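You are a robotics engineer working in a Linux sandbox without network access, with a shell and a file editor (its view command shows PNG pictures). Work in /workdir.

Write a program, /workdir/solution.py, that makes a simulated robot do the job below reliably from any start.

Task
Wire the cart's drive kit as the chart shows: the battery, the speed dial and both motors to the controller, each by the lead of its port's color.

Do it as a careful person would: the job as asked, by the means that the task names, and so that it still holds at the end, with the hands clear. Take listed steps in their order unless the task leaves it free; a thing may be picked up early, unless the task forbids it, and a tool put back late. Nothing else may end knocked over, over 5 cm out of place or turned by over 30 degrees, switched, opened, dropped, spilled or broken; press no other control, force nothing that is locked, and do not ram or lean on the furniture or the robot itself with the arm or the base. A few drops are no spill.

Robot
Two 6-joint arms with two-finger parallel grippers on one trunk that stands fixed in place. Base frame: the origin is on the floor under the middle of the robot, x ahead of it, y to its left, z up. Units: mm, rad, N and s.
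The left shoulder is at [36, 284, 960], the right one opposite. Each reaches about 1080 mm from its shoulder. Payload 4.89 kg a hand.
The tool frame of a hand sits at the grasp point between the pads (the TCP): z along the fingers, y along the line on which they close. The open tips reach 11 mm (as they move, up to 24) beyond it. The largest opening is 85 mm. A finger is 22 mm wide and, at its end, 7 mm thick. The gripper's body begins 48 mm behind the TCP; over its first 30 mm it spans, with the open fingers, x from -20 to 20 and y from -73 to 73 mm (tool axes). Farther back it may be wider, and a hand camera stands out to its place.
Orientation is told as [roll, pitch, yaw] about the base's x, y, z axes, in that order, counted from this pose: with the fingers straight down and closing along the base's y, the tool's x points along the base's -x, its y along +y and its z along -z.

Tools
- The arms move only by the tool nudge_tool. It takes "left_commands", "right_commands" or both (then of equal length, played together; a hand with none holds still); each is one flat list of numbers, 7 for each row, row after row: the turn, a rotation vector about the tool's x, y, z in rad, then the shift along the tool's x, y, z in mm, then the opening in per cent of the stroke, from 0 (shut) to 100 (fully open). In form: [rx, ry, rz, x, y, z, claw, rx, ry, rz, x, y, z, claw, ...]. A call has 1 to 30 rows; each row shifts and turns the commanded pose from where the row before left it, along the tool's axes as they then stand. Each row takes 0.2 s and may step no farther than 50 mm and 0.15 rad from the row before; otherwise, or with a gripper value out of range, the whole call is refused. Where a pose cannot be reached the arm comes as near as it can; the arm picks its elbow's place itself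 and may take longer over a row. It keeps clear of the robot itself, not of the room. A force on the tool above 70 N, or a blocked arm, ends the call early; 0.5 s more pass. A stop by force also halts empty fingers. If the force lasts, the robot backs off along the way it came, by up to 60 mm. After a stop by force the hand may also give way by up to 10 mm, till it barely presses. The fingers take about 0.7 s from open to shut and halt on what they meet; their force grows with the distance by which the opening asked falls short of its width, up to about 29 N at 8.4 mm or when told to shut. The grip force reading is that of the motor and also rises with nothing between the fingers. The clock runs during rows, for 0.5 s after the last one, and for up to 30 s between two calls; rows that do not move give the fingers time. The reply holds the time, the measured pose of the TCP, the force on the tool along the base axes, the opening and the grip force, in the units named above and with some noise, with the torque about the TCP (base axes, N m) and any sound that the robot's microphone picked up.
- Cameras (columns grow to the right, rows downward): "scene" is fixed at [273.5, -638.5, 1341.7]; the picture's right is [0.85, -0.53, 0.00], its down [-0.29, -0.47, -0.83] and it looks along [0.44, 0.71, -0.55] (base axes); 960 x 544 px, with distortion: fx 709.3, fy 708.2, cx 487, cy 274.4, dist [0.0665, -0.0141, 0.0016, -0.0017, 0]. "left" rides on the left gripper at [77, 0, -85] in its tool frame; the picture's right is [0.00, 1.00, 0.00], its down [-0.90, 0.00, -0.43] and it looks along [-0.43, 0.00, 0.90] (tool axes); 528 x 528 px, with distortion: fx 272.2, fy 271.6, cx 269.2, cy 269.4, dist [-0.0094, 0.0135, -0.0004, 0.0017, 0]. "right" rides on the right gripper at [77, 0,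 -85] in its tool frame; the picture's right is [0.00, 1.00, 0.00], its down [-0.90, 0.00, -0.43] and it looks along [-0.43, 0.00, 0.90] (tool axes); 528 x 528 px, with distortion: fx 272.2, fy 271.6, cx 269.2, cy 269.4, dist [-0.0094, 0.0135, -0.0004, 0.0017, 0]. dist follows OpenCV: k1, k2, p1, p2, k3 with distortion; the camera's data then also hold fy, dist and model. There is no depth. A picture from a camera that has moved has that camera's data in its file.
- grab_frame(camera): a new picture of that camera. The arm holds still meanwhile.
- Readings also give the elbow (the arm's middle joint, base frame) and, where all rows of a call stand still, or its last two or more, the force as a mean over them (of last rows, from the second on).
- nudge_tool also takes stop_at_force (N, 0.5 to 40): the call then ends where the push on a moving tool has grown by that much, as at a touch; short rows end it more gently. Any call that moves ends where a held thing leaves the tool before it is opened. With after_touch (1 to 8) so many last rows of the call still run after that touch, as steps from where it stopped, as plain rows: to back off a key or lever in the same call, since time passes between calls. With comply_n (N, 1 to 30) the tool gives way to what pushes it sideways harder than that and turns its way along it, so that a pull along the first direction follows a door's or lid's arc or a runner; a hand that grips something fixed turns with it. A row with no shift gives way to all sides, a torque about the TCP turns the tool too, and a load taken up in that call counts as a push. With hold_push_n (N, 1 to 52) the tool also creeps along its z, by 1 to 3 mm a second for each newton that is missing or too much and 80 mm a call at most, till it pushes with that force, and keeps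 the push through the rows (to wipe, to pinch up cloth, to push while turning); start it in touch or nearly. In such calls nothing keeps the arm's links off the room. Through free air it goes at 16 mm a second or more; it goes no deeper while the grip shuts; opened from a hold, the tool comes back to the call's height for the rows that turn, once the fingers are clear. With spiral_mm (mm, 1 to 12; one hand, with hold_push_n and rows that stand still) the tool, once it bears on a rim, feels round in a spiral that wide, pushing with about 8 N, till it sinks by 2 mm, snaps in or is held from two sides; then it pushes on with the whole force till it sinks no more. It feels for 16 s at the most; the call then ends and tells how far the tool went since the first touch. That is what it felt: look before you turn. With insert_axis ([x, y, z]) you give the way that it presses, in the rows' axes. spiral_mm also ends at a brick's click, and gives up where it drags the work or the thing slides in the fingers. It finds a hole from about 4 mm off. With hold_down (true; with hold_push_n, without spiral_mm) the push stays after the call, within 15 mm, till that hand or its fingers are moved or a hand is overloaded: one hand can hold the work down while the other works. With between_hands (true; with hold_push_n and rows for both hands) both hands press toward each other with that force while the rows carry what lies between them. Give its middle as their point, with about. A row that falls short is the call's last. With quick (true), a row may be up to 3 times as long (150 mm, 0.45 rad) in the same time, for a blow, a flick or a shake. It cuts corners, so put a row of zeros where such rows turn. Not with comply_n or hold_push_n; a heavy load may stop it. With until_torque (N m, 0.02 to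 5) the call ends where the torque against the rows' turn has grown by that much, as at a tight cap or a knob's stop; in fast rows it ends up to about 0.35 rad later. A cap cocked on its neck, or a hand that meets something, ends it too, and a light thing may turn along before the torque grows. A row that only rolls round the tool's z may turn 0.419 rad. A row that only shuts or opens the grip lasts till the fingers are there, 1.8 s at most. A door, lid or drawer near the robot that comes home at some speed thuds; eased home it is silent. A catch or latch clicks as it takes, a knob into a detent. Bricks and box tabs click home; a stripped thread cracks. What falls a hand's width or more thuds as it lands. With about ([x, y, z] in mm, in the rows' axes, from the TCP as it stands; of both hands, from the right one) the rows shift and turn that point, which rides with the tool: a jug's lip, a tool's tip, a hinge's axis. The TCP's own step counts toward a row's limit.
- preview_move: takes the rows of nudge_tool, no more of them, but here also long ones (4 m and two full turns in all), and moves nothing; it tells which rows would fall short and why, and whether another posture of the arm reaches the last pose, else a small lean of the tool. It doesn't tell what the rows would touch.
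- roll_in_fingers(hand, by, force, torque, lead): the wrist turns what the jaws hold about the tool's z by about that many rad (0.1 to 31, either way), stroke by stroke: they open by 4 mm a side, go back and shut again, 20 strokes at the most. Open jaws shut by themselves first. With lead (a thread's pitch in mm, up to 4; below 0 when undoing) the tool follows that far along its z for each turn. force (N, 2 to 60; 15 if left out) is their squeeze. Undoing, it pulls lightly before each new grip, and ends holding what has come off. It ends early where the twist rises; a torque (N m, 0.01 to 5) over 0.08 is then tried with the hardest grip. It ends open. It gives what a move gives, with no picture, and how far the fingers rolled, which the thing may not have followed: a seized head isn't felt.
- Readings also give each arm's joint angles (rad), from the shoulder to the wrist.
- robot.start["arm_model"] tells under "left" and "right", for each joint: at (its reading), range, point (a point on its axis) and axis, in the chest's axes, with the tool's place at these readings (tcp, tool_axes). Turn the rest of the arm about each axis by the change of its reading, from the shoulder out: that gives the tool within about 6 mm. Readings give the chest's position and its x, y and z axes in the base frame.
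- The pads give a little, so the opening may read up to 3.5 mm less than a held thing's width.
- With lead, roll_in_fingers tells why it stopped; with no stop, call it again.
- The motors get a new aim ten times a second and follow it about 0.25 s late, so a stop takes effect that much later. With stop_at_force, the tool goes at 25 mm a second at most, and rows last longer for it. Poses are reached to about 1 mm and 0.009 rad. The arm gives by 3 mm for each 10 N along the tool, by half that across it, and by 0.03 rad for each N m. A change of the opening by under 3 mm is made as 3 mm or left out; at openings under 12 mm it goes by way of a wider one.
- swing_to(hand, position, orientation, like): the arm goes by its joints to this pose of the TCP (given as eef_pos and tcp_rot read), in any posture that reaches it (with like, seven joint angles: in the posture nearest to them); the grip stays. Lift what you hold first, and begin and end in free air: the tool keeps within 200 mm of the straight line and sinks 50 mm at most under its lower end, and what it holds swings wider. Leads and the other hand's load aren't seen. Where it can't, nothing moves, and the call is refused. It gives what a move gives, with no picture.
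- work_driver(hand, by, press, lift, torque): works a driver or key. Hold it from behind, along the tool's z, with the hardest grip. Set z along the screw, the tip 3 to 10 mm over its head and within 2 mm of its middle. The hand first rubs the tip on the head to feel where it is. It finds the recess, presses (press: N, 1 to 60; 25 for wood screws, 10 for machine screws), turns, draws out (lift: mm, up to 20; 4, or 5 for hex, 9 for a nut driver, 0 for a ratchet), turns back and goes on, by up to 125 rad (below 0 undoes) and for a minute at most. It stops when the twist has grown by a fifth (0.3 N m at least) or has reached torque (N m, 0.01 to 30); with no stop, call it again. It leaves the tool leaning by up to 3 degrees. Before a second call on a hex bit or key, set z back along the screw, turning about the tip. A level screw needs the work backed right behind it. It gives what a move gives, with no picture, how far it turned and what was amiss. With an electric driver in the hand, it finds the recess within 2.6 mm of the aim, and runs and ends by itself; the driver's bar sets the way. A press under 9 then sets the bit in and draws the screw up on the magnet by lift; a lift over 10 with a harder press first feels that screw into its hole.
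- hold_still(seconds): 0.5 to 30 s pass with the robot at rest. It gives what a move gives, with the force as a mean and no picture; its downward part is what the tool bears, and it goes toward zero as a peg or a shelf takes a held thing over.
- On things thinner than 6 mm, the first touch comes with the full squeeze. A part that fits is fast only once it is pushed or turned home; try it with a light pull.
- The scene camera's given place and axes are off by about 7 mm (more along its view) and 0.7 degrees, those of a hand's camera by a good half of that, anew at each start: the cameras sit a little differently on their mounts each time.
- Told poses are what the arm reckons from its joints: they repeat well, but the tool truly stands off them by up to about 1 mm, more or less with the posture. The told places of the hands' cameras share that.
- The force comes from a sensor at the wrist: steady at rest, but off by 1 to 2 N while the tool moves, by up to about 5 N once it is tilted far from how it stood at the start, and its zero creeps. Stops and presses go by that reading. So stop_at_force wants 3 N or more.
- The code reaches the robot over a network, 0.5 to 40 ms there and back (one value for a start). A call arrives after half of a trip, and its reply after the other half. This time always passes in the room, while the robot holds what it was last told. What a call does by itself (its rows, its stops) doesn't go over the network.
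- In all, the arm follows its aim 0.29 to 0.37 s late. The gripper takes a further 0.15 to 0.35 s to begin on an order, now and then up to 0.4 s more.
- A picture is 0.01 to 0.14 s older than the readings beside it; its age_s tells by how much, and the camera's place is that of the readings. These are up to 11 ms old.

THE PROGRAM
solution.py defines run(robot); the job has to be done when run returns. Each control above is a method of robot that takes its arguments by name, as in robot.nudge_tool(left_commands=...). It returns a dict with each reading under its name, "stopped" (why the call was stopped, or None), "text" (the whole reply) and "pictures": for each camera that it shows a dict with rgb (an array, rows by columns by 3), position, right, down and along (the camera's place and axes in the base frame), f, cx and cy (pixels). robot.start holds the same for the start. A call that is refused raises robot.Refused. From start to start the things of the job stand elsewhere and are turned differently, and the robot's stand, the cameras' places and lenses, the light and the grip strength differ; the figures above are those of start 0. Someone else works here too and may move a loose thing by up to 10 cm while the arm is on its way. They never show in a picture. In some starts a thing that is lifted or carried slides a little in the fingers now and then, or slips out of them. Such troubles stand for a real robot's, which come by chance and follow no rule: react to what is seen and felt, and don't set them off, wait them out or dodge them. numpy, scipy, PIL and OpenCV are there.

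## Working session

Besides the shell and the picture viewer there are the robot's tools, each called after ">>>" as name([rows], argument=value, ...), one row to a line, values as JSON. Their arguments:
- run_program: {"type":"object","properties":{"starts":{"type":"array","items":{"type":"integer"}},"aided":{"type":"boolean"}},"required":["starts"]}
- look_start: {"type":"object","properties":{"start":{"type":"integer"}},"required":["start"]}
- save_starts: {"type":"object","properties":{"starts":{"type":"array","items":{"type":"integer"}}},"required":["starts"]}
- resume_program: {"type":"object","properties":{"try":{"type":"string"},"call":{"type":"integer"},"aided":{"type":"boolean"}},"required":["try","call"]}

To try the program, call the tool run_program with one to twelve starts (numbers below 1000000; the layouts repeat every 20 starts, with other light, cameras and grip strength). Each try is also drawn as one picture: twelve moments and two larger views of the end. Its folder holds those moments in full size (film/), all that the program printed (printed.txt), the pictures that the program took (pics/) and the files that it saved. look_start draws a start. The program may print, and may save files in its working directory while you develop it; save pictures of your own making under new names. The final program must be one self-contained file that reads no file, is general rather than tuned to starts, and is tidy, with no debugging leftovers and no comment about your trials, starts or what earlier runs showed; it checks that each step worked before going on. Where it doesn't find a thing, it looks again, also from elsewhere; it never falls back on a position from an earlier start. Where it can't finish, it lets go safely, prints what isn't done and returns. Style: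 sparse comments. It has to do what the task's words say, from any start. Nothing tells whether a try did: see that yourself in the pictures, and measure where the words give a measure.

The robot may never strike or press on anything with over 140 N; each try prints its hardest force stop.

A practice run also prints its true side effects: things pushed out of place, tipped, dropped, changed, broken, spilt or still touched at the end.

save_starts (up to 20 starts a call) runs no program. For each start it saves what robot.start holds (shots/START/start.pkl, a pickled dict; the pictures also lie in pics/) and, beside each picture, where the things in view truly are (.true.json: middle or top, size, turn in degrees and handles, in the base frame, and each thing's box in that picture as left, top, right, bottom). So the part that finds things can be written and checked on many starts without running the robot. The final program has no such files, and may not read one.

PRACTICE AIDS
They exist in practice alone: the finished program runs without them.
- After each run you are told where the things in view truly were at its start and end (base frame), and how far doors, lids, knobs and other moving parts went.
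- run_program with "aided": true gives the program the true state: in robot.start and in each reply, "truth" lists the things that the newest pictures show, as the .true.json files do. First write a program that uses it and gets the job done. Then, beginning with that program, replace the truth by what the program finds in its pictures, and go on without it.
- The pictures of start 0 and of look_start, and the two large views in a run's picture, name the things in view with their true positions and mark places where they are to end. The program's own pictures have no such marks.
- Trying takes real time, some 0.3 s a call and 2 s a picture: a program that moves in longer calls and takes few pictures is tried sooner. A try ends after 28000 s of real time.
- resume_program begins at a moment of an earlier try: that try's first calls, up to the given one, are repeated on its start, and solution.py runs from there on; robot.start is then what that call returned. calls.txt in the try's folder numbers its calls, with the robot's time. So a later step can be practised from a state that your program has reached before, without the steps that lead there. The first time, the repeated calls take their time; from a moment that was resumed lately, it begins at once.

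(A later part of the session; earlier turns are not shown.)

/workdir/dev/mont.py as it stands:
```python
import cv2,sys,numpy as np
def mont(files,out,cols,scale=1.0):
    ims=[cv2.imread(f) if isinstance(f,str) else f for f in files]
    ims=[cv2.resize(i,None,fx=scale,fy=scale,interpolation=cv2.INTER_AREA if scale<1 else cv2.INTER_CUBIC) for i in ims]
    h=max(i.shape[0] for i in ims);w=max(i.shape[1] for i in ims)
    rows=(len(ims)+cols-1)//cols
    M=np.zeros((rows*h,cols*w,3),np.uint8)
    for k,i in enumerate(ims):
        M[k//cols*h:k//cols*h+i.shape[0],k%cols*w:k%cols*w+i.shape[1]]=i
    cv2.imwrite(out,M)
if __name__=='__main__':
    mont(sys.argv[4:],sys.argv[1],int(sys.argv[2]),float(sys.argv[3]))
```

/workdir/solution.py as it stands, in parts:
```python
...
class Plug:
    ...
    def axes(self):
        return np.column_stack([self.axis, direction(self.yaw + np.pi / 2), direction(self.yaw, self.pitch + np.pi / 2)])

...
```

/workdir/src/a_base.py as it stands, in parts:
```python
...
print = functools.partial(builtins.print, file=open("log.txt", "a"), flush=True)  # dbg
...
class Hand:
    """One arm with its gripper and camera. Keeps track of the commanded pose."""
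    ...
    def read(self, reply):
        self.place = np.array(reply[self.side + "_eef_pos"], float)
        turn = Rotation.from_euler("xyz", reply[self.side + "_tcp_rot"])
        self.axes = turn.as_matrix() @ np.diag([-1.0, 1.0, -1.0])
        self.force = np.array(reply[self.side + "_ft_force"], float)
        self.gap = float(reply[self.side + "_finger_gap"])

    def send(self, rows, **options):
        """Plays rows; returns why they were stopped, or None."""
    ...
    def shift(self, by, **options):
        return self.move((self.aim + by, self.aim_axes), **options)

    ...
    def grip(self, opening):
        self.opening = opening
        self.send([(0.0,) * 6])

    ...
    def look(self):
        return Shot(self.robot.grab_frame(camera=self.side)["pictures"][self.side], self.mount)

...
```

```bash
cd /workdir && cat src/d_job.py
```

```text
# ---------------------------------------------------------------- the job

class Wiring:
    def __init__(self, hands, kit):
        self.hands, self.kit = hands, kit
        self.working = None
        self.tried = Counter()

    def use(self, hand):
        if self.working not in (None, hand):
            self.working.park()
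        self.working = hand

    def view(self, left, ahead=-50.0):
        if not self.working or self.working.sign * left < -40:
            self.use(self.hands[0] if left > 0 else self.hands[1])
        hand = self.working
        hand.opening = STROKE
        hand.arrive((self.kit.at(ahead, left, 230), tool_axes(self.kit.yaw)), within=4)
        view = TopView(hand.look(), self.kit)
        print("view", hand.side, round(left), [(p.colour[0], *self.kit.local(p.centre)[:2].round().astype(int).tolist(), round(np.degrees(p.yaw))) for p in view.plugs])  # dbg
        return view

    def find(self, colour, side):
        """A loose plug of this colour, if possible the one at that side of the bench, and a view of it."""
        first = 170.0 * side
        for anchor in self.kit.anchors(colour):
            first = np.clip(self.kit.local(anchor)[1] + 300 * side, -170, 170)
        for left, ahead in ((first, -50), (first - 200 * side, -85), (-200 * side, -60), (290 * side, -85)):
            view = self.view(left, ahead)
            plug = max(view.loose(colour), key=lambda plug: side * plug.centre[1], default=None)
            if plug and abs(self.kit.local(plug.centre)[1] - left) > 130:
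                view = self.view(self.kit.local(plug.centre)[1])
                plug = min(view.loose(colour), key=lambda new: np.linalg.norm(new.centre - plug.centre), default=None)
            if plug:
                return view, plug
        return None, None

    def choose(self, colour, grips, pluggers=()):
        """The best (hand, grip) that is in reach; what was tried before counts for less."""
        options = [(grip.score - 1.5 * self.tried[colour, grip.kind] + 0.2 * (hand is self.working)
                    + 10 * (grip.firm and hand in pluggers), hand, grip)
                   for grip in grips for hand in self.hands if hand.reaches(grip.place, grip.axes)]
        if not options:
            print("  no grip")  # dbg
            return None, None
        _, hand, grip = max(options, key=lambda option: option[0])
        self.tried[colour, grip.kind] += 1
        print(" ", colour, hand.side, "grip", grip.kind, grip.opening, grip.firm, round(grip.score, 1))  # dbg
        return hand, grip

    def back_off(self, hand):
        out = hand.aim - 70 * hand.aim_axes[:, 2]
        hand.move((out, hand.aim_axes), (at_least(out, self.kit.table + 170), hand.aim_axes))

    def let_go(self, hand, opening=22.0):
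        hand.grip(opening)
        self.back_off(hand)

    def hover(self, hand, grip):
        self.use(hand)
        hand.opening = grip.opening
        over = grip.place - 120 * grip.axes[:, 2]
        return hand.arrive((at_least(over, self.kit.table + 190), grip.axes), (over, grip.axes),
                           (grip.place - 48 * grip.axes[:, 2], grip.axes), within=2)

    def close(self, hand, grip):
        """Lowers the fingers till they touch and shuts them. True if they then hold something."""
        along = grip.axes[:, 2]
        hand.arrive((grip.place - 28 * along, grip.axes), within=0.7)
        if hand.shift(22 * along, step=5, guard=5):
            hand.shift(((grip.place - hand.aim) @ along + 3.5) * along, step=1.5, guard=4)
        print("  touch", hand.stop is not None, "past", round((hand.place - grip.place) @ along, 1), end="")  # dbg
        if (hand.place - grip.place) @ along < -6:
            return False
        hand.shift(-LIFT_OFF * along)
        hand.grip(0)
        print("  gap", hand.gap, hand.force.round(1))  # dbg
        if 0.4 * grip.width < hand.gap < grip.width + 5:
            return True
        hand.grip(grip.opening)
        return False

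    def take(self, hand, plug, grip):
        """Grips a plug where a last look finds it. Returns it in the tool frame, or None."""
        if self.hover(hand, grip):
            seen, overlap = fit_plug(hand.look(), plug, (3, 3, 0.1, 0.1, 0.01))
            turn = wrap(seen.yaw - plug.yaw)
            print("  hover", ((seen.centre - plug.centre) @ plug.axes).round(1), round(np.degrees(turn), 1), round(overlap, 2), end="")  # dbg
            if overlap > 0.6 and np.linalg.norm(seen.centre - plug.centre) < 6 and abs(turn) < deg(12):
                spin = Rotation.from_rotvec(turn * UP).as_matrix()
                grip = replace(grip, place=seen.centre + spin @ (grip.place - plug.centre), axes=spin @ grip.axes)
                if self.close(hand, grip):
                    held = seen.carried((hand.place, hand.axes), TOOL)
                    return Plug(plug.colour, held.centre * (1, 0, 1), unit(held.axis * (1, 0, 1)))
        print("  not taken")  # dbg
        self.back_off(hand)
        return None

    def carry(self, hand, held, goal, height):
        """Carries a held plug to above the goal, round the front of wired loops that are in the way."""
        kit = self.kit
        place, axes = pose_for(held, goal)
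        lifted = hand.aim - 25 * hand.aim_axes[:, 2]
        start, end = kit.local(lifted), kit.local(place)
        height += end[2] - kit.local(goal.centre)[2]
        turned = partly(hand.aim_axes, axes, 0.5)
        if kit.strands_between(start, end):
            way = [(kit.at(min(start[0], -110), start[1], height + 15), partly(hand.aim_axes, axes, 0.15)),
                   (kit.at(-205, 0.8 * start[1] + 0.2 * end[1], height + 15), turned),
                   (kit.at(-205, end[1], height + 15), partly(hand.aim_axes, axes, 0.8))]
        else:
            way = [(kit.at(min(start[0], -80), 0.6 * start[1] + 0.4 * end[1], max(height, start[2] - 25)), hand.aim_axes),
                   (kit.at(min(end[0], -90), end[1], height), turned)]
        poses = [(lifted, hand.aim_axes), *way, (kit.at(min(end[0], -75), end[1], height), axes)]
        arrived = hand.move(*poses, step=10, turn=0.1, guard=PULL_LIMIT)
        print("  carried", arrived, hand.gap, hand.stop, hand.heard) if not arrived or hand.heard else 0  # dbg
        return arrived and hand.holding

    def draw_through(self, hand, held, side):
        """Pulls a lead by its first end till the other end has come out from under the wired loops."""
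        kit = self.kit
        plug = held.carried(TOOL, (hand.place, hand.axes))
        ahead, left, _ = kit.local(plug.centre)
        far_port = max(-side * kit.local(port)[1] for port in kit.ports[held.colour])
        edges = [min(-side * right, -side * left) for right, left, _ in kit.loops(ahead)]
        edges = [edge for edge in edges if edge > far_port]
        if not edges or side * plug.axis @ kit.along < 0.5:
            return True
        stop = side * (LEAD_LENGTH + 2 * (BARREL_HALF + BOOT) + 50 - min(edges))
        heading = side * kit.along
        way = [kit.at(min(ahead, -120), left + 0.3 * (stop - left), 35), kit.at(min(ahead, -120), stop, 35)]
        poses = [pose_for(held, Plug(held.colour, place, heading)) for place in way]
        back = Plug(held.colour, kit.at(min(ahead, -120) + 15, stop - side * 50, 125), unit(heading + kit.inward))
        if not hand.reaches(*poses[-1]):
            return True
        print("  through", round(left), round(stop))  # dbg
        hand.move((hand.aim - 25 * hand.aim_axes[:, 2], hand.aim_axes), *poses, step=10, turn=0.1, guard=PULL_LIMIT)
        print("  stopped", hand.stop, kit.local(hand.place).round()) if hand.stop else 0  # dbg
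        if hand.holding and hand.near(poses[-1][0]):
            hand.move(pose_for(held, back), step=10, turn=0.1, guard=PULL_LIMIT)
        return hand.holding

    def set_down(self, hand, height):
        if hand.holding:
            if hand.shift(UP * min(height + 4 - hand.aim[2], 0), step=5, guard=5):
                hand.shift(-6 * UP, step=1.5, guard=4)
            hand.shift(LIFT_OFF * UP)
        self.let_go(hand)

    def lay(self, hand, held, view, plug, allowed):
        """Lays a held plug in a free spot near where it is."""
        kit = self.kit
        now = held.carried(TOOL, (hand.place, hand.axes))

        def possible(laid):
            slack = all(np.linalg.norm(laid.at(-BARREL_HALF - BOOT) - anchor) < LEAD_LENGTH - 30
                        for anchor in kit.anchors(held.colour))
            return slack and allowed(laid) and hand.reaches(*pose_for(held, laid))

        goal = free_spot(view, plug, Plug(held.colour, now.centre, direction(now.yaw)), possible) if hand.holding else None
        print("  lay", goal and (kit.local(goal.centre).round(), round(np.degrees(goal.yaw))))  # dbg
        if goal:
            self.carry(hand, held, goal, 32)
        self.set_down(hand, kit.table + TIP + 2)

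    def aim_at(self, hand, held, port):
        """Looks at the held plug and the port together. Returns both as they are seen, or None."""
        kit = self.kit
        shot = hand.look()
        pose = hand.place, hand.axes
        guess = held.carried(TOOL, pose)
        seen, overlap = fit_plug(shot, guess, (1.5, 1.0, 0.1, 0.01, 0.01))
        rim = DISC_R * np.array([np.cos(t) * kit.along + np.sin(t) * UP for t in np.linspace(0, 6, 12)])
        pixel = hole_centre(shot, held.colour, cv2.fitEllipse(np.float32(shot.project(port + rim))))
        hole = port if pixel is None else shot.on_plane(pixel, port, kit.inward)
        print("  sight", ((seen.centre - guess.centre) @ guess.axes).round(1), round(overlap, 2), "hole", (hole - port)[1:].round(1), pixel is not None, "gap", hand.gap)  # dbg
        import pickle; pickle.dump((held.__dict__, pose, port, hand.side), open("sight%03d.pkl" % sum(self.tried.values()), "ab"))  # dbg
        if overlap < 0.6 or np.linalg.norm(seen.centre - guess.centre) > 7:
            return None, None
        seen = replace(seen.carried(pose, TOOL), axis=held.axis)
        return seen, hole if np.linalg.norm(hole - port) < 3 else port

    def push_home(self, hand, held, port):
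        """Pushes a held plug into its port. True once it sits there."""
        inward = self.kit.inward
        for feel in (False, True, True):
            home, axes = pose_for(held, seated_plug(self.kit, held.colour, port))
            if not hand.arrive((home - STAND_OFF * inward, axes), within=2, step=10, guard=PULL_LIMIT):
                return False
            seen, hole = self.aim_at(hand, held, port)
            if seen is None:
                return False
            home, axes = pose_for(seen, seated_plug(self.kit, held.colour, hole))
            hand.arrive((home - (PIN + 6) * inward, axes), within=0.6, step=10, guard=PULL_LIMIT)
            hand.heard = ""
            free = hand.force  # dbg
            if feel:
                hand.shift(12 * inward, step=1.5, guard=4)
                hand.send([(0.0,) * 6] * 5, hold_push_n=PUSH + 1, spiral_mm=5, insert_axis=list(hand.axes.T @ inward))
            else:
                hand.shift((PIN + 14) * inward, step=1.5, guard=PUSH)
            print("  push", hand.side, feel, "off", (hand.place - home).round(1), hand.heard.split(), (hand.force - free).round(1), hand.gap)  # dbg
            hand.aim, hand.aim_axes = hand.place, hand.axes
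            deep, snapped, hand.heard = (home - hand.place) @ inward < 4, "snap" in hand.heard, ""
            if snapped:
                return True
            if not hand.shift(-5 * inward, step=1, guard=5) and deep and "pop" not in hand.heard:
                hand.shift(6 * inward, step=1, guard=PUSH)
                return True
            hand.shift(-14 * inward, step=3)
        return False

    def pull(self, colour, side, plug, port):
        """Draws a lead along by its cord, to bring an end that can't be taken or seen into the open."""
        kit = self.kit
        target = kit.local(port)[1]
        view = self.view((kit.local(plug.centre)[1] + target) / 2 if plug else target, -75)
        if plug:
            end = plug.centre
        else:
            own = view.cover[colour] > 0.45
            cells = kit.at(0, 0, CORD_R) + view.ahead[own, None] * kit.inward + view.left[own, None] * kit.along
            if len(cells) < 100:
                return
            origin = (kit.anchors(colour) or [kit.at(-100, -500 * side, 0)])[0]
            end = cells[np.linalg.norm(cells - origin, axis=1).argmax()]
            end = end + 40 * unit(end - origin) * (1, 1, 0)
        pulls = plan_pulls(view, colour, end, port)
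        hand, grip = self.choose(colour, [grip for grip, _ in pulls])
        if grip is None:
            return
        if self.hover(hand, grip) and self.close(hand, grip):
            shift = next(shift for other, shift in pulls if other is grip)
            lifted = hand.aim - 18 * grip.axes[:, 2]
            ok = hand.move((lifted, grip.axes), (lifted + shift, grip.axes), step=10, guard=PULL_LIMIT)
            print("  pulled", kit.local(grip.place).round(), shift.round(), ok, hand.stop)  # dbg
            self.set_down(hand, kit.table + TIP + 2)
        else:
            self.back_off(hand)

    def attempt(self, colour, side):
        """One go at one end of a lead: seats its plug, or moves it to where it is better to take."""
        kit = self.kit
        free = kit.free(colour)
        view, plug = self.find(colour, side)
        index = free[-1] if (plug.axis @ kit.along if plug else side) > 0 else free[0]
        port = kit.ports[colour][index]
        pluggers = [hand for hand in self.hands if hand.reaches(*firm_pose(seated_plug(kit, colour, port)))]
        hand, grip = self.choose(colour, plan_grips(view, plug) if plug else [], pluggers)
        if grip is None:
            self.pull(colour, side, plug, port)
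            return
        held = self.take(hand, plug, grip)
        if held is None:
            return
        firm = grip.firm and abs(hand.gap - PINCHED) < 1.2 and held.centre[2] < TIP - 1.5
        if firm and hand in pluggers:
            if ((len(free) == 1 or self.draw_through(hand, held, 2 * index - 1))
                    and self.carry(hand, held, seated_plug(kit, colour, port), 60) and self.push_home(hand, held, port)):
                kit.filled.add((colour, index))
                self.let_go(hand)
                return
            print("  not seated", hand.stop, hand.gap)  # dbg
        self.lay(hand, held, view, plug, lambda laid: any(other.reaches(*firm_pose(laid)) for other in pluggers))

    def make_way(self, colour, side, first):
        """Draws a lead's end out of the stretch that the loop of an earlier lead is going to cover."""
        kit = self.kit
        edge = max(side * kit.local(port)[1] for port in kit.ports[first]) + 60
        for _ in range(2):
            view, plug = self.find(colour, side)
            if plug is None or side * kit.local(plug.centre)[1] > edge:
                return
            hand, grip = self.choose(colour, plan_grips(view, plug))
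            if grip and (held := self.take(hand, plug, grip)):
                self.lay(hand, held, view, plug, lambda laid: side * kit.local(laid.centre)[1] > edge + 20)

    def wire(self, colour):
        for _ in range(9):
            free = self.kit.free(colour)
            if not free:
                return
            self.attempt(colour, FIRST_SIDE[colour] if len(free) == 2 else 2 * free[0] - 1)

    def check(self):
        """Looks at every port, and keeps as filled those in which a plug of their colour sits."""
        kit = self.kit
        right_end, left_end = kit.span
        lefts = np.linspace(right_end + 70, left_end - 70, 3)
        shots = [self.view(left, -40).shot for left in lefts]
        for colour, index in product(HUES, (0, 1)):
            port = kit.ports[colour][index]
            shot = shots[np.abs(lefts - kit.local(port)[1]).argmin()]
            if filled_port(shot, kit, colour, port):
                kit.filled.add((colour, index))
            else:
                print("check: empty", colour, index)  # dbg
                kit.filled.discard((colour, index))


FIRST_SIDE = {"red": 1, "yellow": -1, "blue": 1, "green": -1}


def run(robot):
    hands = [Hand(robot, "left"), Hand(robot, "right")]
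    kit = survey(hands)
    if kit is None:
        print("Not done: the eight ports were not all found, so nothing is wired.")
        return
    import pickle; pickle.dump(([h.mount for h in hands], kit.__dict__), open("cal.pkl", "wb"))  # dbg
    job = Wiring(hands, kit)
    job.make_way("blue", 1, "red")
    for _ in range(3):
        for colour in HUES:
            job.wire(colour)
        job.check()
        if len(kit.filled) == 2 * len(HUES):
            break
    job.use(None)
    builtins.print("wired", len(kit.filled), "grips", sum(job.tried.values()))  # dbg
```

View /workdir/start0/pics/000_scene.png

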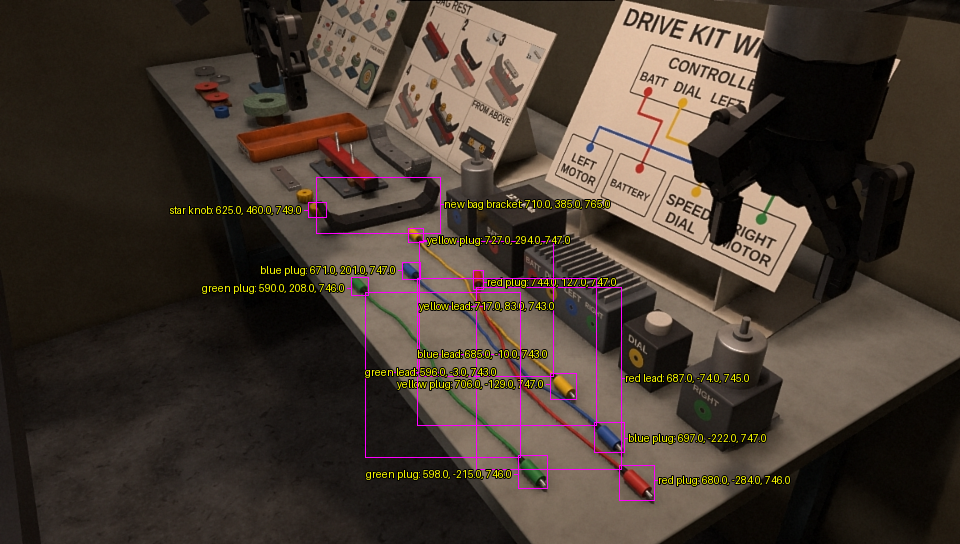

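```bash
cd /workdir && ls runs | tail -30; ls runs/011_start16 | head -30; cat runs/011_start16/log.txt | cut -c1-200
```

```text
002_start0
003_start0
004_start0
005_start0
006_start0
007_start0
007_start2
007_start6
008_start13
008_start14
008_start18
008_start5
008_start6
008_start8
009_start0
010_start0
010_start13
010_start18
010_start2
011_start14
011_start16
011_start18
011_start2
011_start7
011_start9
cal.pkl
calls.txt
film
film.png
log.txt
pics
printed.txt
sight001.pkl
sight003.pkl
sight004.pkl
sight007.pkl
sight009.pkl
sight014.pkl
sight015.pkl
sight017.pkl
sight024.pkl
sight027.pkl
sight029.pkl
solution.py
view left 170 [('r', -129, 301, 98), ('y', -142, 143, 96), ('b', -28, 311, 90), ('b', -31, -114, -90), ('g', -160, 213, 88)]
view left 311 [('r', -128, 302, 98), ('y', -141, 144, 96), ('b', -27, 311, 90), ('g', -159, 213, 89)]
view left 170 [('r', -129, 300, 98), ('y', -142, 142, 96), ('b', -28, 310, 89), ('b', -31, -117, 91), ('g', -159, 212, 88)]
view left 300 [('r', -129, 302, 98), ('y', -141, 143, 96), ('b', -27, 311, 90), ('g', -159, 213, 88)]
  red left grip (-3, 10, 0, False) 22 True 7.7
  hover [-1.5  0.4 -0. ] 0.4 0.94  touch True past -0.4  gap 13.3 [-0.2 -0.6  0.4]
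  sight [ 0.5 -1.   0. ] 0.92 hole [-0.2 -0.7] True gap 12.9
  push left False off [-0.5 -0.   0.9] ['heard:', 'snap'] [ 7.3 -0.7  0. ] 12.9
view right -138 [('r', -106, -121, -73), ('y', -124, -281, -86), ('b', -31, -114, -91), ('g', -173, -211, -92)]
  red right grip (-7, 10, 0, False) 22 True 7.3
  hover [-1.1  1.6 -0. ] -0.4 0.95  touch True past -1.0  gap 12.9 [-0.2  0.4  0.4]
  lay (array([-105., -123.,    7.]), -74)
view right -138 [('r', -107, -126, -69), ('y', -123, -282, -86), ('b', -31, -115, -90), ('g', -173, -212, -92)]
  red right grip (1, 10, 0, False) 22 True 7.3
  hover [-1.6  1.9 -0. ] 0.1 0.94  touch True past -1.1  gap 12.9 [0.  0.5 0.6]
  sight [ 0.5  0.2 -0. ] 0.9 hole [1.  0.5] True gap 12.9
  push right False off [-7.4  0.   1.3] [] [-0.9 -0.7  1.9] 12.9
  sight [ 1.4  0.2 -0. ] 0.91 hole [1.1 0.9] True gap 12.9
  push right True off [-1.5  0.4  2.7] [] [-1.   0.2 -0.4] 12.9
view right -170 [('y', -125, -282, -86), ('b', -31, -115, -90), ('g', -174, -212, -92)]
  yellow right grip (-3, 10, 0, False) 22 True 7.7
  hover [-2.9  3.  -0. ] 2.1 0.89  touch True past -1.0  gap 12.9 [-0.4  0.   0.3]
  through -279 -418
  sight [2.  0.3 0. ] 0.89 hole [0.5 0.3] True gap 13.3
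  push right False off [2.2 0.  0.1] ['heard:', 'snap'] [-1.6 -0.5  1.3] 13.3
view left 148 [('y', -109, 45, 48), ('b', -28, 309, 89), ('b', -32, -115, -90), ('g', -160, 211, 88)]
  yellow left grip (-7, 10, -5, False) 22 True 5.6
  hover [ 1.4  0.8 -0. ] 0.3 0.95  touch True past 0.2  gap 13.6 [ 0.8 -0.2  0.5]
  lay (array([-125.,   57.,    7.]), 48)
view left 148 [('y', -125, 58, 55), ('b', -27, 311, 90), ('b', -31, -114, -90), ('g', -160, 213, 89)]
  yellow left grip (-7, 10, -5, False) 22 True 5.3
  hover [ 0.8  0.5 -0. ] -0.5 0.95  touch True past 0.5  gap 13.9 [ 0.5 -0.1  1.5]
  lay (array([-190.,   57.,    7.]), 54)
view left 148 [('y', -192, 58, 55), ('b', -27, 311, 89), ('b', -31, -113, -89), ('g', -159, 213, 89)]
  yellow left grip (1, 10, 0, False) 22 True 7.3
  hover [0.1 0.7 0. ] 0.5 0.95  touch True past -0.1  gap 13.9 [ 0.1 -0.5  0. ]
  sight [ 0.2 -0.7  0. ] 0.95 hole [-0.3  0. ] True gap 13.9
  push left False off [ 0.9  0.2 -0.2] ['heard:', 'snap'] [-1.  -0.1 -0.4] 13.9
view left 170 [('b', -28, 311, 89), ('b', -32, -113, -92), ('g', -160, 213, 88)]
view left 311 [('b', -27, 311, 90), ('g', -159, 213, 89)]
  blue left grip (-3, 0, -25, False) 19 False 1.5
  hover [-1.6  0.4 -0. ] -0.0 0.95  touch True past 0.9  gap 12.9 [ 1.3 -0.7  0.8]
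  lay (array([-85., 312.,   7.]), 89)
view left 170 [('b', -86, 316, 94), ('b', -27, -104, -96), ('g', -160, 213, 88)]
view left 316 [('b', -86, 316, 94), ('g', -159, 213, 89)]
  blue left grip (-3, 10, 0, False) 22 True 7.7
  hover [-1.1  0.6 -0. ] 0.4 0.95  touch True past -0.1  gap 13.3 [ 0.3 -0.9  0.3]
  sight [ 0.2 -1.6  0. ] 0.9 hole [ 0.5 -0.6] True gap 12.9
  push left False off [ 1.5 -0.5  0.1] ['heard:', 'snap'] [ 6.9 -0.4 -1. ] 12.9
view left -29 [('b', -12, -76, -89), ('g', -174, -212, -92), ('g', -161, 214, 89)]
  no grip
view right -52 [('b', -11, -74, -87), ('g', -173, -210, -92)]
  blue right grip (-2, 3) 18 False -9.3
  touch True past -1.1  gap 1.7 [-0.3  0.2  0.9]
  pulled [-61.  79.  26.] [-77. 144.   0.] False stopped in row 17 (right hand): the force on the tool changed by as much as was asked; the commanded pose now lies on the row's line, as far along as t
view right -29 [('b', -18, 52, -37), ('g', -174, -213, -91), ('g', -159, 216, -92)]
  blue right grip (-27.0, 10, 10, False) 14 False 2.0
  hover [0.3 2.  0. ] 0.4 0.95  touch True past -1.2  gap 0.0 [-2.8  1.1  6.2]
  not taken
view right -29 [('b', -18, 52, -38), ('g', -174, -213, -92)]
  blue right grip (-27.0, 10, 5, False) 14 False 1.6
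  hover [ 0.7  2.  -0. ] -0.3 0.95  touch True past -1.5  gap 7.1 [-0.9  0.2  0.7]
  lay (array([-75., -28.,   7.]), -39)
  carried False 0.0 stopped in row 21 (right hand): the held thing left the tool; the commanded pose is now the measured one 
view right -29 [('b', -171, 29, -55), ('g', -173, -213, -92), ('g', -159, 216, -94)]
  blue right grip (-7, 10, 0, False) 19 True 6.1
  hover [2.6 1.8 0. ] -0.5 0.95  touch True past -1.7  gap 13.3 [-0.3  0.5  0.7]
  lay (array([-120.,   57.,    7.]), -55)
view right -29 [('b', -121, 57, -51), ('g', -174, -212, -92), ('g', -159, 217, -93)]
  blue right grip (1, 10, 0, False) 22 True 7.3
  hover [-0.1  1.9 -0. ] 0.2 0.94  touch True past -1.3  gap 12.9 [0.2 0.4 1.1]
  sight [2.  0.4 0. ] 0.94 hole [0.9 0.3] True gap 12.9
  push right False off [2.1 0.3 0.6] ['heard:', 'snap'] [-0.8 -0.2  0.7] 12.9
view right -170 [('g', -174, -216, -89)]
  green right grip (-3, 10, 0, False) 22 True 7.7
  hover [-2.5  2.3 -0. ] -1.1 0.93  touch True past -0.8  gap 12.9 [-0.2  0.5  0.7]
  through -213 -418
  sight [4.3 0.  0. ] 0.72 hole [1.  0.5] True gap 12.9
  push right False off [ 2.5 -0.5  0.7] ['heard:', 'snap'] [-1.1  0.2  0.7] 12.9
view left 42 []
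view right -158 []
view right -200 [('g', -135, 6, 81)]
view right 6 []
view left 290 []
  no grip
view right -72 []
  green right grip (-6, -3) 18 False -2.0
  touch True past -1.4  gap 3.1 [ 0.5 -0.3  0.6]
  pulled [-150.  -71.   24.] [ -10. -129.    0.] False stopped in row 14 (right hand): the force on the tool changed by as much as was asked; the commanded pose now lies on the row's line, as far alon
view left 42 [('g', -140, -87, 34)]
  green left grip (-7, 10, 0, False) 22 True 7.3
  hover [ 0.1 -0.4 -0. ] 0.2 0.95  touch True past 0.1  gap 12.9 [ 0.8  0.  -0.1]
  sight [ 1.1 -0.8 -0. ] 0.86 hole [-0.4 -0.2] True gap 12.9
  push left False off [ 1.3 -0.2  0.4] ['heard:', 'snap'] [-0.2  0.1 -0.1] 12.9
view right -188 []
view right 7 []
view left 201 []
check: empty red 0
check: empty yellow 0
view right -138 [('r', -27, -41, 0), ('y', -163, -215, -60)]
  red right grip (-27.0, 10, 0, False) 14 False 4.1
  hover [ 0.5 -0.3 -0. ] -0.4 0.94  touch True past -17.0  not taken
view right -138 [('r', -27, -43, 0), ('y', -164, -216, -59)]
  red right grip (-27.0, 0, -5, False) 14 False 3.3
  hover [-0.8  0.2 -0. ] 0.4 0.94  touch True past -20.5  not taken
view right -138 [('r', -27, -43, 0), ('y', -164, -216, -60)]
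  red right grip (-3, 10, -5, False) 19 False 3.4
  hover [-1.7  0.4 -0. ] -2.0 0.92  touch True past -29.5  not taken
view right -138 [('r', -27, -43, -1), ('y', -164, -216, -60)]
  red right grip (-27.0, 10, -5, False) 14 False 3.2
  hover [0.8 0.1 0. ] -2.7 0.95  touch True past -2.0  gap 0.0 [-2.4  0.7  6.7]
  not taken
view right -138 [('r', -25, -41, -7), ('y', -164, -216, -60)]
  red right grip (-7, 10, -5, False) 22 False 0.8
  hover [-0.5  0.4  0. ] -0.2 0.93  touch True past -10.6  not taken
view right -138 [('r', -25, -41, -7), ('y', -163, -215, -60)]
  red right grip (-27.0, 0, 0, False) 14 False 0.7
  hover [-0.4  0.3  0. ] 2.1 0.95  touch True past 0.9  gap 7.1 [0.3 0.  1.5]
  lay (array([-80., -43.,   7.]), 20)
  carried True 7.1 None heard: pop
heard: pop

view right -138 [('r', -79, -53, -9), ('y', -164, -215, -60)]
  red right grip (-3, 10, 0, False) 22 True 7.7
  hover [-1.5  0.3 -0. ] 0.9 0.95  touch True past -1.2  gap 12.9 [0.  0.3 1.4]
  carried True 12.9 None heard: pop
heard: pop

  sight [2.6 0.5 0. ] 0.92 hole [1.  0.8] True gap 12.9
  push right False off [2.5 0.3 0.1] ['heard:', 'snap'] [-16.9  -1.7   1.2] 12.9
view right -170 [('y', -164, -215, -59)]
  yellow right grip (-7, 10, -5, False) 22 True 5.6
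  hover [-1.1  2.1  0. ] -2.5 0.93  touch True past -0.9  gap 13.3 [-0.3 -0.2  1.2]
  lay (array([-140., -208.,    7.]), -62)
view right -170 [('y', -140, -209, -55)]
  yellow right grip (-7, 10, 0, False) 22 True 7.3
  hover [-1.1  1.6 -0. ] 0.4 0.93  touch True past -1.3  gap 13.3 [-0.4  0.4  0.6]
  lay (array([-135., -208.,    7.]), -55)
view right -170 [('y', -134, -208, -53)]
  yellow right grip (-3, 10, 0, False) 22 True 7.7
  hover [-1.5  1.5 -0. ] 1.3 0.9  touch True past -1.0  gap 12.9 [-0.2  0.   1.4]
  sight [ 2.6 -0.1  0. ] 0.89 hole [0.5 0.6] True gap 12.9
  push right False off [ 3.  -0.4  0.1] ['heard:', 'snap'] [-0.6  0.1  1.9] 12.9
view right -188 []
view right 7 []
view left 201 []
check: empty blue 0
view left -29 [('b', -22, -24, 6)]
  blue left grip (-11, 10, 0, False) 22 False 5.3
  hover [ 0.5  0.4 -0. ] 0.2 0.93  touch True past -0.1  gap 13.3 [ 1.1 -0.3  1.1]
  lay (array([-75., -33.,   7.]), 6)
view left -29 [('b', -77, -37, -6)]
  blue left grip (-3, 10, 0, False) 22 True 7.7
  hover [-0.5 -0.5 -0. ] 0.5 0.95  touch True past -0.1  gap 13.3 [ 0.5 -0.6 -0.7]
  sight [ 1.5 -1.2  0. ] 0.92 hole [-0.4 -0.1] True gap 13.3
  push left False off [ 1.9 -0.1 -0.1] ['heard:', 'snap'] [-2.4  1.2  1.9] 13.3
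view right -188 []
view right 7 []
view left 201 []
```

```bash
cd /workdir && cat dev/io_.py dev/tops.py; ls runs/011_start16/pics | tail -8; tail -3 runs/011_start16/calls.txt; cat runs/011_start16/printed.txt; nproc
```

```text
import json,cv2,numpy as np,glob
def load(f):
    c=json.load(open(f[:-4]+'.json'))
    for k in ('position','right','down','along','dist'): c[k]=np.array(c[k],float)
    c['rgb']=cv2.imread(f)[...,::-1].copy(); return c
def K(c): return np.array([[c['f'],0,c['cx']],[0,c['fy'],c['cy']],[0,0,1]])
def ray(c,uv):
    n=cv2.undistortPoints(np.array(uv,float).reshape(-1,1,2),K(c),c['dist']).reshape(-1,2)
    return n[:,:1]*c['right']+n[:,1:]*c['down']+c['along']
def onplane(c,uv,ax,val):
    d=ray(c,uv); return c['position']+d*((val-c['position'][ax])/d[:,ax])[:,None]
def tri(obs):
    A=np.zeros((3,3));b=np.zeros(3)
    for c,uv in obs:
        d=ray(c,uv)[0];d/=np.linalg.norm(d);M=np.eye(3)-np.outer(d,d);A+=M;b+=M@c['position']
    return np.linalg.solve(A,b)
def proj(c,P):
    d=np.array(P,float).reshape(-1,3)-c['position']
    q=np.stack([d@c['right'],d@c['down'],d@c['along']],1)
    return cv2.projectPoints(q,np.zeros(3),np.zeros(3),K(c),c['dist'])[0].reshape(-1,2)
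import sys,glob,json,cv2,numpy as np; sys.path[:0]=['dev']
from mont import mont
# top views of runs, turned so that the units are at the top
out=[]
args=sys.argv[1:]; sel=None
if ':' in args[-1]: sel=slice(*[int(x) if x else None for x in args.pop().split(':')])
for d in args:
    ims=[]
    for f in sorted(glob.glob(d+'/pics/*t.png'))[2:]:
        c=json.load(open(f[:-4]+'.json'))
        if c['position'][2]>1035 and c['along'][2]<-0.88:
            im=cv2.imread(f)[0:310][::-1,::-1].astype(float); im=np.clip(im*150/np.percentile(im,70),0,255).astype('uint8')
            cv2.putText(im,d.split('start')[1]+' '+f.split('/')[-1][:-4],(5,300),0,.5,(255,255,255),1); ims.append(im)
    out+=ims[sel] if sel else ims
mont(out,'v/a.jpg',4 if len(out)>6 else min(3,len(out)),.8 if len(out)>6 else 1)
584_left.json
584_left.png
593_right.json
593_right.png
595_right.json
595_right.png
598_left.json
598_left.png
545 1033.6 s nudge_tool
546 1033.7 s grab_frame
547 1035.9 s nudge_tool
wired 8 grips 29
2
```

```bash
cd /workdir && for s in 2 7 9 14 18; do echo == $s; grep -E "push|pop|check|not |no grip|pulled|stopped" runs/011_start$s/log.txt | cut -c1-130; done
```

```text
== 2
  push left False off [ 1.  -0.2  0.2] ['heard:', 'snap'] [-0.8 -0.4  0. ] 12.7
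  push right False off [ 1.8 -0.3  0.3] ['heard:', 'snap'] [-1.4 -0.6  0.1] 12.7
  push right False off [ 1.2 -1.4  0. ] ['heard:', 'snap'] [ 6.1 -1.3  1.4] 13.3
  push left False off [ 1.2 -0.4  0.6] ['heard:', 'snap'] [-1.6  0.8  0.3] 12.7
  push left False off [ 1.9 -0.5 -0. ] ['heard:', 'snap'] [-1.   0.7 -0.3] 12.7
  push right False off [1.2 0.  0.4] ['heard:', 'snap'] [-0.9 -0.8  0.5] 12.7
  push right False off [ 1.  -0.1  0.5] ['heard:', 'snap'] [-1.6 -0.6  0.1] 12.7
  push right False off [ 0.9  0.  -0.4] ['heard:', 'snap'] [ 8.8  0.7 -1.5] 12.7
== 7
  push left False off [ 0.2 -0.4  0.8] ['heard:', 'snap'] [ 8.1 -1.8  0.8] 12.8
  push right False off [-0.1  0.8  1.1] ['heard:', 'snap'] [-1.6  0.   0. ] 12.8
  push right False off [ 2.9  0.8 -1.4] ['heard:', 'snap'] [-0.9  0.5  0.4] 13.3
  push left False off [ 1.8 -0.2  0.1] ['heard:', 'snap'] [-1.4  0.1 -0.9] 12.8
  push left False off [ 1.8 -0.4  0.2] ['heard:', 'snap'] [-0.4 -0.8  0.1] 12.8
  push left False off [ 1.9 -0.4 -0.1] ['heard:', 'snap'] [-1.7  0.2  0.6] 12.8
  push right False off [0.5 0.4 1.3] ['heard:', 'snap'] [-2.   0.   0.8] 12.8
  push left False off [-0.3 -0.1 -0.2] [] [ 2.8 -0.1 -1.9] 12.8
== 9
  push left False off [ 1.7 -0.2 -0.2] ['heard:', 'snap'] [-1.7  0.2 -0.1] 12.8
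  push right False off [1.  0.1 0.5] ['heard:', 'snap'] [-1.7  0.7 -0.2] 13.2
  push right False off [1.8 0.3 0.6] ['heard:', 'snap'] [-1.1 -0.6  1.2] 12.8
  push left False off [ 0.5 -0.  -0.2] ['heard:', 'snap'] [ 7.5 -2.7 -2.1] 12.8
  push left False off [ 1.4 -0.1  0.7] ['heard:', 'snap'] [-0.8 -0.4  2.4] 12.8
  push left False off [0.4 0.3 0.1] ['heard:', 'snap'] [ 6.5 -1.   0.2] 12.8
  push right False off [1.4 0.  0.5] ['heard:', 'snap'] [-1.5 -0.2  2.5] 12.8
  push right False off [1.3 0.3 0.6] ['heard:', 'snap'] [-1.6  0.2  0.1] 12.8
== 14
  push left False off [-0.4  1.   0. ] ['heard:', 'snap'] [ 6.5  1.3 -0.6] 13.1
  push right False off [-0.5  0.1  0.3] ['heard:', 'snap'] [ 7.9  3.  -1.1] 12.9
  push right False off [-0.7 -0.1  0.4] [] [ 3.7 -2.1  0.4] 12.9
  push left False off [-0.5  1.1  0.3] ['heard:', 'snap'] [ 7.7  0.4 -2.1] 12.9
  push left False off [0.1 0.1 0. ] ['heard:', 'snap'] [ 6.2  0.4 -2.1] 12.9
  push left False off [0.8 0.7 0.4] ['heard:', 'snap'] [ 8.8 -1.6 -1.4] 13.1
  push right False off [ 4.  -0.4 -0.7] ['heard:', 'snap'] [-14.   -2.7   3.1] 13.1
  push left False off [ 2.6  0.4 -0.3] ['heard:', 'snap'] [-1.   0.6  0.5] 13.1
== 18
  push left False off [-0.2 -0.3  0.8] ['heard:', 'snap'] [-0.8 -0.3 -1.4] 12.9
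  push right False off [0.9 0.  0.2] ['heard:', 'snap'] [ 6.9  1.7 -0.3] 12.9
  push right False off [0.2 0.  0.2] [] [ 2.8  1.4 -1.8] 12.9
  carried False 0.0 stopped in row 2 (left hand): the held thing left the tool; the commanded pose is now the measured one 
  push left False off [1.2 0.2 0.4] ['heard:', 'snap'] [-0.9  0.4  0. ] 13.3
  push left False off [ 2.2 -0.4 -0.3] ['heard:', 'snap'] [-0.7  0.7 -0.4] 13.3
  push left False off [ 0.5 -0.1  0.3] ['heard:', 'snap'] [ 8.  -0.5 -1. ] 12.9
  push right False off [ 1.7 -0.3  0.6] ['heard:', 'snap'] [-1.  -0.6  0.7] 12.9
  push left False off [-0.9 -0.2  0.2] ['heard:', 'snap'] [ 7.4 -1.3  0.4] 12.9
```

```bash
cd /workdir && tail -32 runs/011_start7/calls.txt | tr '\n' ';'; tail -12 runs/011_start7/log.txt | cut -c1-150; ls runs/011_start7/pics | tail -12
```

```text
202 429.2 s nudge_tool;203 432.7 s nudge_tool;204 432.7 s grab_frame;205 439.6 s nudge_tool;206 440.6 s nudge_tool;207 440.7 s grab_frame;208 442.8 s nudge_tool;209 444.4 s nudge_tool;210 446.4 s nudge_tool;211 447.3 s nudge_tool;212 448.5 s nudge_tool;213 459.2 s nudge_tool;214 460.6 s nudge_tool;215 462.3 s nudge_tool;216 462.3 s grab_frame;217 464.5 s nudge_tool;218 465.3 s nudge_tool;219 466.2 s nudge_tool;220 469.7 s nudge_tool;221 470.9 s nudge_tool;222 472.7 s nudge_tool;223 474.2 s nudge_tool;224 475.6 s nudge_tool;225 479.1 s nudge_tool;226 482.0 s nudge_tool;227 482.0 s grab_frame;228 483.9 s nudge_tool;229 483.9 s grab_frame;230 487.8 s nudge_tool;231 490.0 s nudge_tool;232 490.0 s grab_frame;233 492.2 s nudge_tool;  hover [ 0.8 -0.2 -0. ] -0.5 0.95  touch True past -0.6  gap 12.8 [0.4 0.7 1. ]
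  through -209 -418
  sight [-0.8  1.  -0. ] 0.76 hole [ 1.2 -0.3] True gap 12.8
  push right False off [0.5 0.4 1.3] ['heard:', 'snap'] [-2.   0.   0.8] 12.8
view left 41 [('g', -207, 5, 64)]
  green left grip (-7, 10, 0, False) 22 True 7.3
  hover [ 1.1 -0.6 -0. ] -0.7 0.96  touch True past -0.4  gap 12.8 [ 1.1 -0.3 -0.6]
  sight [-0.9  0.1 -0. ] 0.9 hole [0.  0.2] True gap 12.8
  push left False off [-0.3 -0.1 -0.2] [] [ 2.8 -0.1 -1.9] 12.8
view right -189 []
view right 7 []
view left 202 []
240_left.json
240_left.png
243_left.json
243_left.png
253_left.json
253_left.png
264_right.json
264_right.png
267_right.json
267_right.png
270_left.json
270_left.png
```

```bash
cd /workdir && cp solution.py dev/sol_011.py && cat src/a_base.py > solution.py && cat >> solution.py <<'E'

def run(robot):
    import builtins
    h = Hand(robot, "left"); h.opening = 0
    X = np.array([1.0,0,0])
    def say(n):
        builtins.print(n, h.place.round(1), h.force.round(1), h.gap, repr(h.heard), (h.stop or "")[:400]); h.heard = ""
    h.stop=None
    say("start")
    h.shift(24*X, step=1.5, guard=17); say("push17")
    h.send([(0.0,)*6]*2); say("rest")
    h.shift(6*X, step=1, guard=17); say("push17b")
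    h.send([(0.0,)*6]*2); say("rest")
    h.send([(0.0,)*6]*8, hold_push_n=22, insert_axis=list(h.axes.T @ X)); say("hold22")
    h.send([(0.0,)*6]*2); say("rest")
    h.grip(22); say("open")
    h.shift(-80*h.axes[:,2]); say("up")
E
python -c "import solution"; rm -f log.txt
```

```text
(no output)
```

>>> resume_program(try="011_start7", call=219)

```text
start 7: the program ran to its end; ended at 479 s after 8 calls; force stops 0; side effects: none; picture: runs/012_start7/film.png
truly, at the start (base frame, mm): red lead middle [696.0, 58.0, 743.0]; red plug middle [699.0, 270.0, 746.0], turned 180.0 degrees; red plug middle [697.0, -153.0, 746.0], turned 0.0 degrees; yellow lead middle [651.0, 39.0, 743.0]; yellow plug middle [665.0, 250.0, 747.0], turned 175.0 degrees; yellow plug middle [638.0, -172.0, 747.0], turned -4.0 degrees; blue lead middle [745.0, -53.0, 743.0]; blue plug middle [744.0, 159.0, 747.0], turned 0.0 degrees; blue plug middle [746.0, -265.0, 747.0], turned 0.0 degrees; green lead middle [583.0, -4.0, 743.0]; green plug middle [577.0, 208.0, 746.0], turned 1.0 degrees; green plug middle [584.0, -216.0, 746.0], turned -179.0 degrees; new bag bracket middle [710.0, 385.0, 765.0], turned -6.0 degrees; star knob middle [625.0, 460.0, 749.0], turned -90.0 degrees
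truly, at the end (base frame, mm): red lead middle [680.0, 69.0, 757.0]; red plug middle [775.0, 155.0, 776.0], turned 88.0 degrees; red plug middle [776.0, 53.0, 776.0], turned 90.0 degrees; yellow lead middle [669.0, -86.0, 757.0]; yellow plug middle [776.0, 9.0, 776.0], turned -89.0 degrees; yellow plug middle [776.0, -160.0, 776.0], turned 91.0 degrees; blue lead middle [697.0, 115.0, 760.0]; blue plug middle [776.0, 265.0, 776.0], turned 90.0 degrees; blue plug middle [776.0, -35.0, 776.0], turned 90.0 degrees; green lead middle [671.0, -179.0, 758.0]; green plug middle [776.0, -79.0, 776.0], turned -86.0 degrees; green plug middle [776.0, -265.0, 776.0], turned -90.0 degrees; wiring chart middle [1045.0, -87.0, 911.0], turned -99.0 degrees
start [748.1 -79.  796. ] [ 0.5 -0.4  0. ] 12.8 '' 
push17 [764.5 -79.  794.8] [ 6.2 -1.3 -2.9] 12.8 'heard: snap\n' stopped in row 13 (left hand): the force on the tool changed by as much as was asked; the commanded pose now lies on the row's line, as far along as the tool got
rest [764.4 -79.1 794.7] [ 5.1 -0.1 -2.8] 12.8 '' 
push17b [764.9 -79.1 794.9] [-9.5  2.7  0.7] 12.8 '' 
rest [765.  -79.  794.9] [-9.5  2.8  0.8] 12.8 '' 
hold22 [766.1 -79.2 795.2] [-21.5   5.7   3. ] 12.8 '' 
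rest [766.1 -79.2 795.2] [-21.3   5.6   3.2] 12.8 '' 
open [765.9 -79.3 794.3] [ 0.5 -0.6 -0.4] 21.9 '' 
up [760.6 -79.2 873.6] [ 0.2  0.1 -0.7] 21.9 ''
```

```bash
cd /workdir && cat src/a_base.py > solution.py && cat >> solution.py <<'E'

def run(robot):
    import builtins
    h = Hand(robot, "left"); h.opening = 0
    X = np.array([1.0,0,0])
    def say(n):
        builtins.print(n, h.place.round(1), h.axes[:,2].round(3), h.force.round(1), h.gap, repr(h.heard), (h.stop or "")[:200]); h.heard = ""
    h.stop=None
    say("start")
    h.shift(22*X, step=1.5, guard=6); say("push6")
    r = robot.nudge_tool(left_commands=[0.0]*7*8, hold_push_n=22, insert_axis=list(h.axes.T @ X)); builtins.print(r["text"]); h.read(r); say("hold22")
    h.send([(0.0,)*6]*4, hold_push_n=5, insert_axis=list(h.axes.T @ X)); say("hold5")
    h.send([(0.0,)*6]*2); say("rest")
    h.grip(22); say("open")
    h.send([(0.0,)*6]*2); say("rest")
    h.aim, h.aim_axes = h.place, h.axes
    h.shift(-80*h.axes[:,2]); say("up")
E
python -c "import solution"; rm -f log.txt
```

```text
(no output)
```

>>> resume_program(try="011_start7", call=219)

```text
start 7: the program ran to its end; ended at 477 s after 7 calls; force stops 0; side effects: none; picture: runs/013_start7/film.png
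truly, at the start (base frame, mm): red lead middle [696.0, 58.0, 743.0]; red plug middle [699.0, 270.0, 746.0], turned 180.0 degrees; red plug middle [697.0, -153.0, 746.0], turned 0.0 degrees; yellow lead middle [651.0, 39.0, 743.0]; yellow plug middle [665.0, 250.0, 747.0], turned 175.0 degrees; yellow plug middle [638.0, -172.0, 747.0], turned -4.0 degrees; blue lead middle [745.0, -53.0, 743.0]; blue plug middle [744.0, 159.0, 747.0], turned 0.0 degrees; blue plug middle [746.0, -265.0, 747.0], turned 0.0 degrees; green lead middle [583.0, -4.0, 743.0]; green plug middle [577.0, 208.0, 746.0], turned 1.0 degrees; green plug middle [584.0, -216.0, 746.0], turned -179.0 degrees; new bag bracket middle [710.0, 385.0, 765.0], turned -6.0 degrees; star knob middle [625.0, 460.0, 749.0], turned -90.0 degrees
truly, at the end (base frame, mm): red lead middle [680.0, 69.0, 757.0]; red plug middle [775.0, 155.0, 776.0], turned 88.0 degrees; red plug middle [776.0, 53.0, 776.0], turned 90.0 degrees; yellow lead middle [669.0, -86.0, 757.0]; yellow plug middle [776.0, 9.0, 776.0], turned -89.0 degrees; yellow plug middle [776.0, -160.0, 776.0], turned 91.0 degrees; blue lead middle [697.0, 115.0, 760.0]; blue plug middle [776.0, 265.0, 776.0], turned 90.0 degrees; blue plug middle [776.0, -35.0, 776.0], turned 90.0 degrees; green lead middle [671.0, -179.0, 758.0]; green plug middle [776.0, -79.0, 775.0], turned -85.0 degrees; green plug middle [776.0, -265.0, 776.0], turned -90.0 degrees; wiring chart middle [1045.0, -87.0, 911.0], turned -99.0 degrees
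start [748.1 -79.  796. ] [ 0.175 -0.006 -0.985] [ 0.5 -0.4  0. ] 12.8 '' 
push6 [758.5 -78.8 794.7] [ 0.175 -0.006 -0.985] [-1.  -0.2 -0.2] 12.8 '' stopped in row 10 (left hand): the force on the tool changed by as much as was asked; the commanded pose now lies on the row's line, as far along as the tool got
time: 471.0
left_eef_pos: [766.0, -79.4, 795.4]
left_tcp_rot: [0.0, -0.166, -0.002]
left_ft_force: [-21.8, 4.8, 3.4]
left_mean force: [-14.5, 3.58, 1.78]
left_moment: [0.2, 0.33, 0.21]
left_finger_gap: 12.8
left_gripper_force: 32.0
left_joint angles: [0.482, 1.031, 0.0, 0.956, 2.136, 1.648, 0.473]
left_elbow: [380.1, 245.1, 1178.1]
right_eef_pos: [659.5, -438.6, 1055.8]
right_tcp_rot: [0.0, 0.0, 0.002]
right_ft_force: [0.6, 0.4, -0.8]
right_mean force: [0.53, 0.37, -0.65]
right_moment: [-0.05, 0.11, 0.02]
right_finger_gap: 21.9
right_gripper_force: 0.0
right_joint angles: [-0.257, 0.239, 0.0, 1.527, 1.765, 1.571, -0.258]
right_elbow: [159.0, -438.9, 1373.3]
left joints allow a turn about the tool's z of: [3.491, -2.443]
chest position: [-0.4, 0.0, 959.9]
chest axes: [[1.0, 0.0, 0.0006], [0.0, 1.0, -0.0001], [-0.0006, 0.0001, 1.0]]
heard: snap
hold22 [766.  -79.4 795.4] [ 0.165 -0.    -0.986] [-21.8   4.8   3.4] 12.8 '' stopped in row 10 (left hand): the force on the tool changed by as much as was asked; the commanded pose now lies on the row's line, as far along as the tool got
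hold5 [765.7 -79.3 795.1] [ 0.176 -0.003 -0.984] [-4.7  2.3  0.4] 12.8 '' 
rest [765.7 -79.3 795.1] [ 0.176 -0.003 -0.984] [-4.9  2.6  0.5] 12.8 '' 
open [765.7 -79.3 795.2] [ 0.176 -0.003 -0.984] [-0.5 -0.1  0.4] 21.9 '' 
rest [765.7 -79.3 795.2] [ 0.176 -0.003 -0.984] [-0.8 -0.2  0.4] 21.9 '' 
up [752.2 -78.6 873.4] [ 0.184 -0.009 -0.983] [ 0.5 -0.2 -0.2] 21.9 ''
```

```bash
cd /workdir && grep -n grab runs/011_start16/calls.txt | sed -n '26,32p'; sed -n '90,110p' runs/011_start16/calls.txt | tr '\n' ';'; ls runs/011_start16/pics | grep png | sed -n '28,36p'
```

```text
70:70 125.6 s grab_frame
84:84 145.3 s grab_frame
86:86 154.4 s grab_frame
95:95 175.1 s grab_frame
103:103 186.4 s grab_frame
114:114 209.7 s grab_frame
117:117 218.2 s grab_frame
90 160.5 s nudge_tool;91 161.4 s nudge_tool;92 162.9 s nudge_tool;93 173.3 s nudge_tool;94 175.1 s nudge_tool;95 175.1 s grab_frame;96 177.4 s nudge_tool;97 178.3 s nudge_tool;98 179.2 s nudge_tool;99 181.6 s nudge_tool;100 183.3 s nudge_tool;101 185.0 s nudge_tool;102 186.4 s nudge_tool;103 186.4 s grab_frame;104 188.6 s nudge_tool;105 189.6 s nudge_tool;106 190.5 s nudge_tool;107 192.9 s nudge_tool;108 201.7 s nudge_tool;109 203.0 s nudge_tool;110 205.2 s nudge_tool;084_right.png
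087_right.png
103_right.png
106_right.png
117_right.png
126_right.png
138_right.png
142_right.png
155_right.png
```

```bash
cd /workdir && cat src/a_base.py > solution.py && cat >> solution.py <<'E'

def run(robot):
    import builtins
    h = Hand(robot, "right"); h.opening = 0
    X = np.array([1.0,0,0])
    def say(n):
        builtins.print(n, h.place.round(1), h.axes[:,2].round(3), h.force.round(1), h.gap, repr(h.heard), (h.stop or "")[:300]); h.heard = ""
    h.stop=None
    say("start")
    h.look()
    h.shift(12*X, step=1.5, guard=4); say("push4")
    r = robot.nudge_tool(right_commands=[0.0]*7*5, hold_push_n=22, spiral_mm=5, insert_axis=list(h.axes.T @ X)); builtins.print([l for l in r["text"].splitlines() if ":" not in l[:22] or "heard" in l or l.startswith("time") or "spiral" in l], r["stopped"]); h.read(r); say("hold22")
    h.send([(0.0,)*6]*8, hold_push_n=22, insert_axis=list(h.axes.T @ X)); say("hold22")
    h.send([(0.0,)*6]*4, hold_push_n=5, insert_axis=list(h.axes.T @ X)); say("hold5")
    h.grip(22); say("open")
    h.aim, h.aim_axes = h.place, h.axes
    h.shift(-80*h.axes[:,2]); say("up")
E
python -c "import solution"; rm -f log.txt; python - <<'E'
import cv2,numpy as np
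ims=[cv2.imread(f'/workdir/runs/011_start16/pics/{n}_right.png') for n in ('106','117','126')]
cv2.imwrite('/workdir/v/a.jpg',np.hstack([cv2.resize(i[130:400,150:390],None,fx=2,fy=2,interpolation=cv2.INTER_CUBIC) for i in ims]))
E
```

```text
(no output)
```

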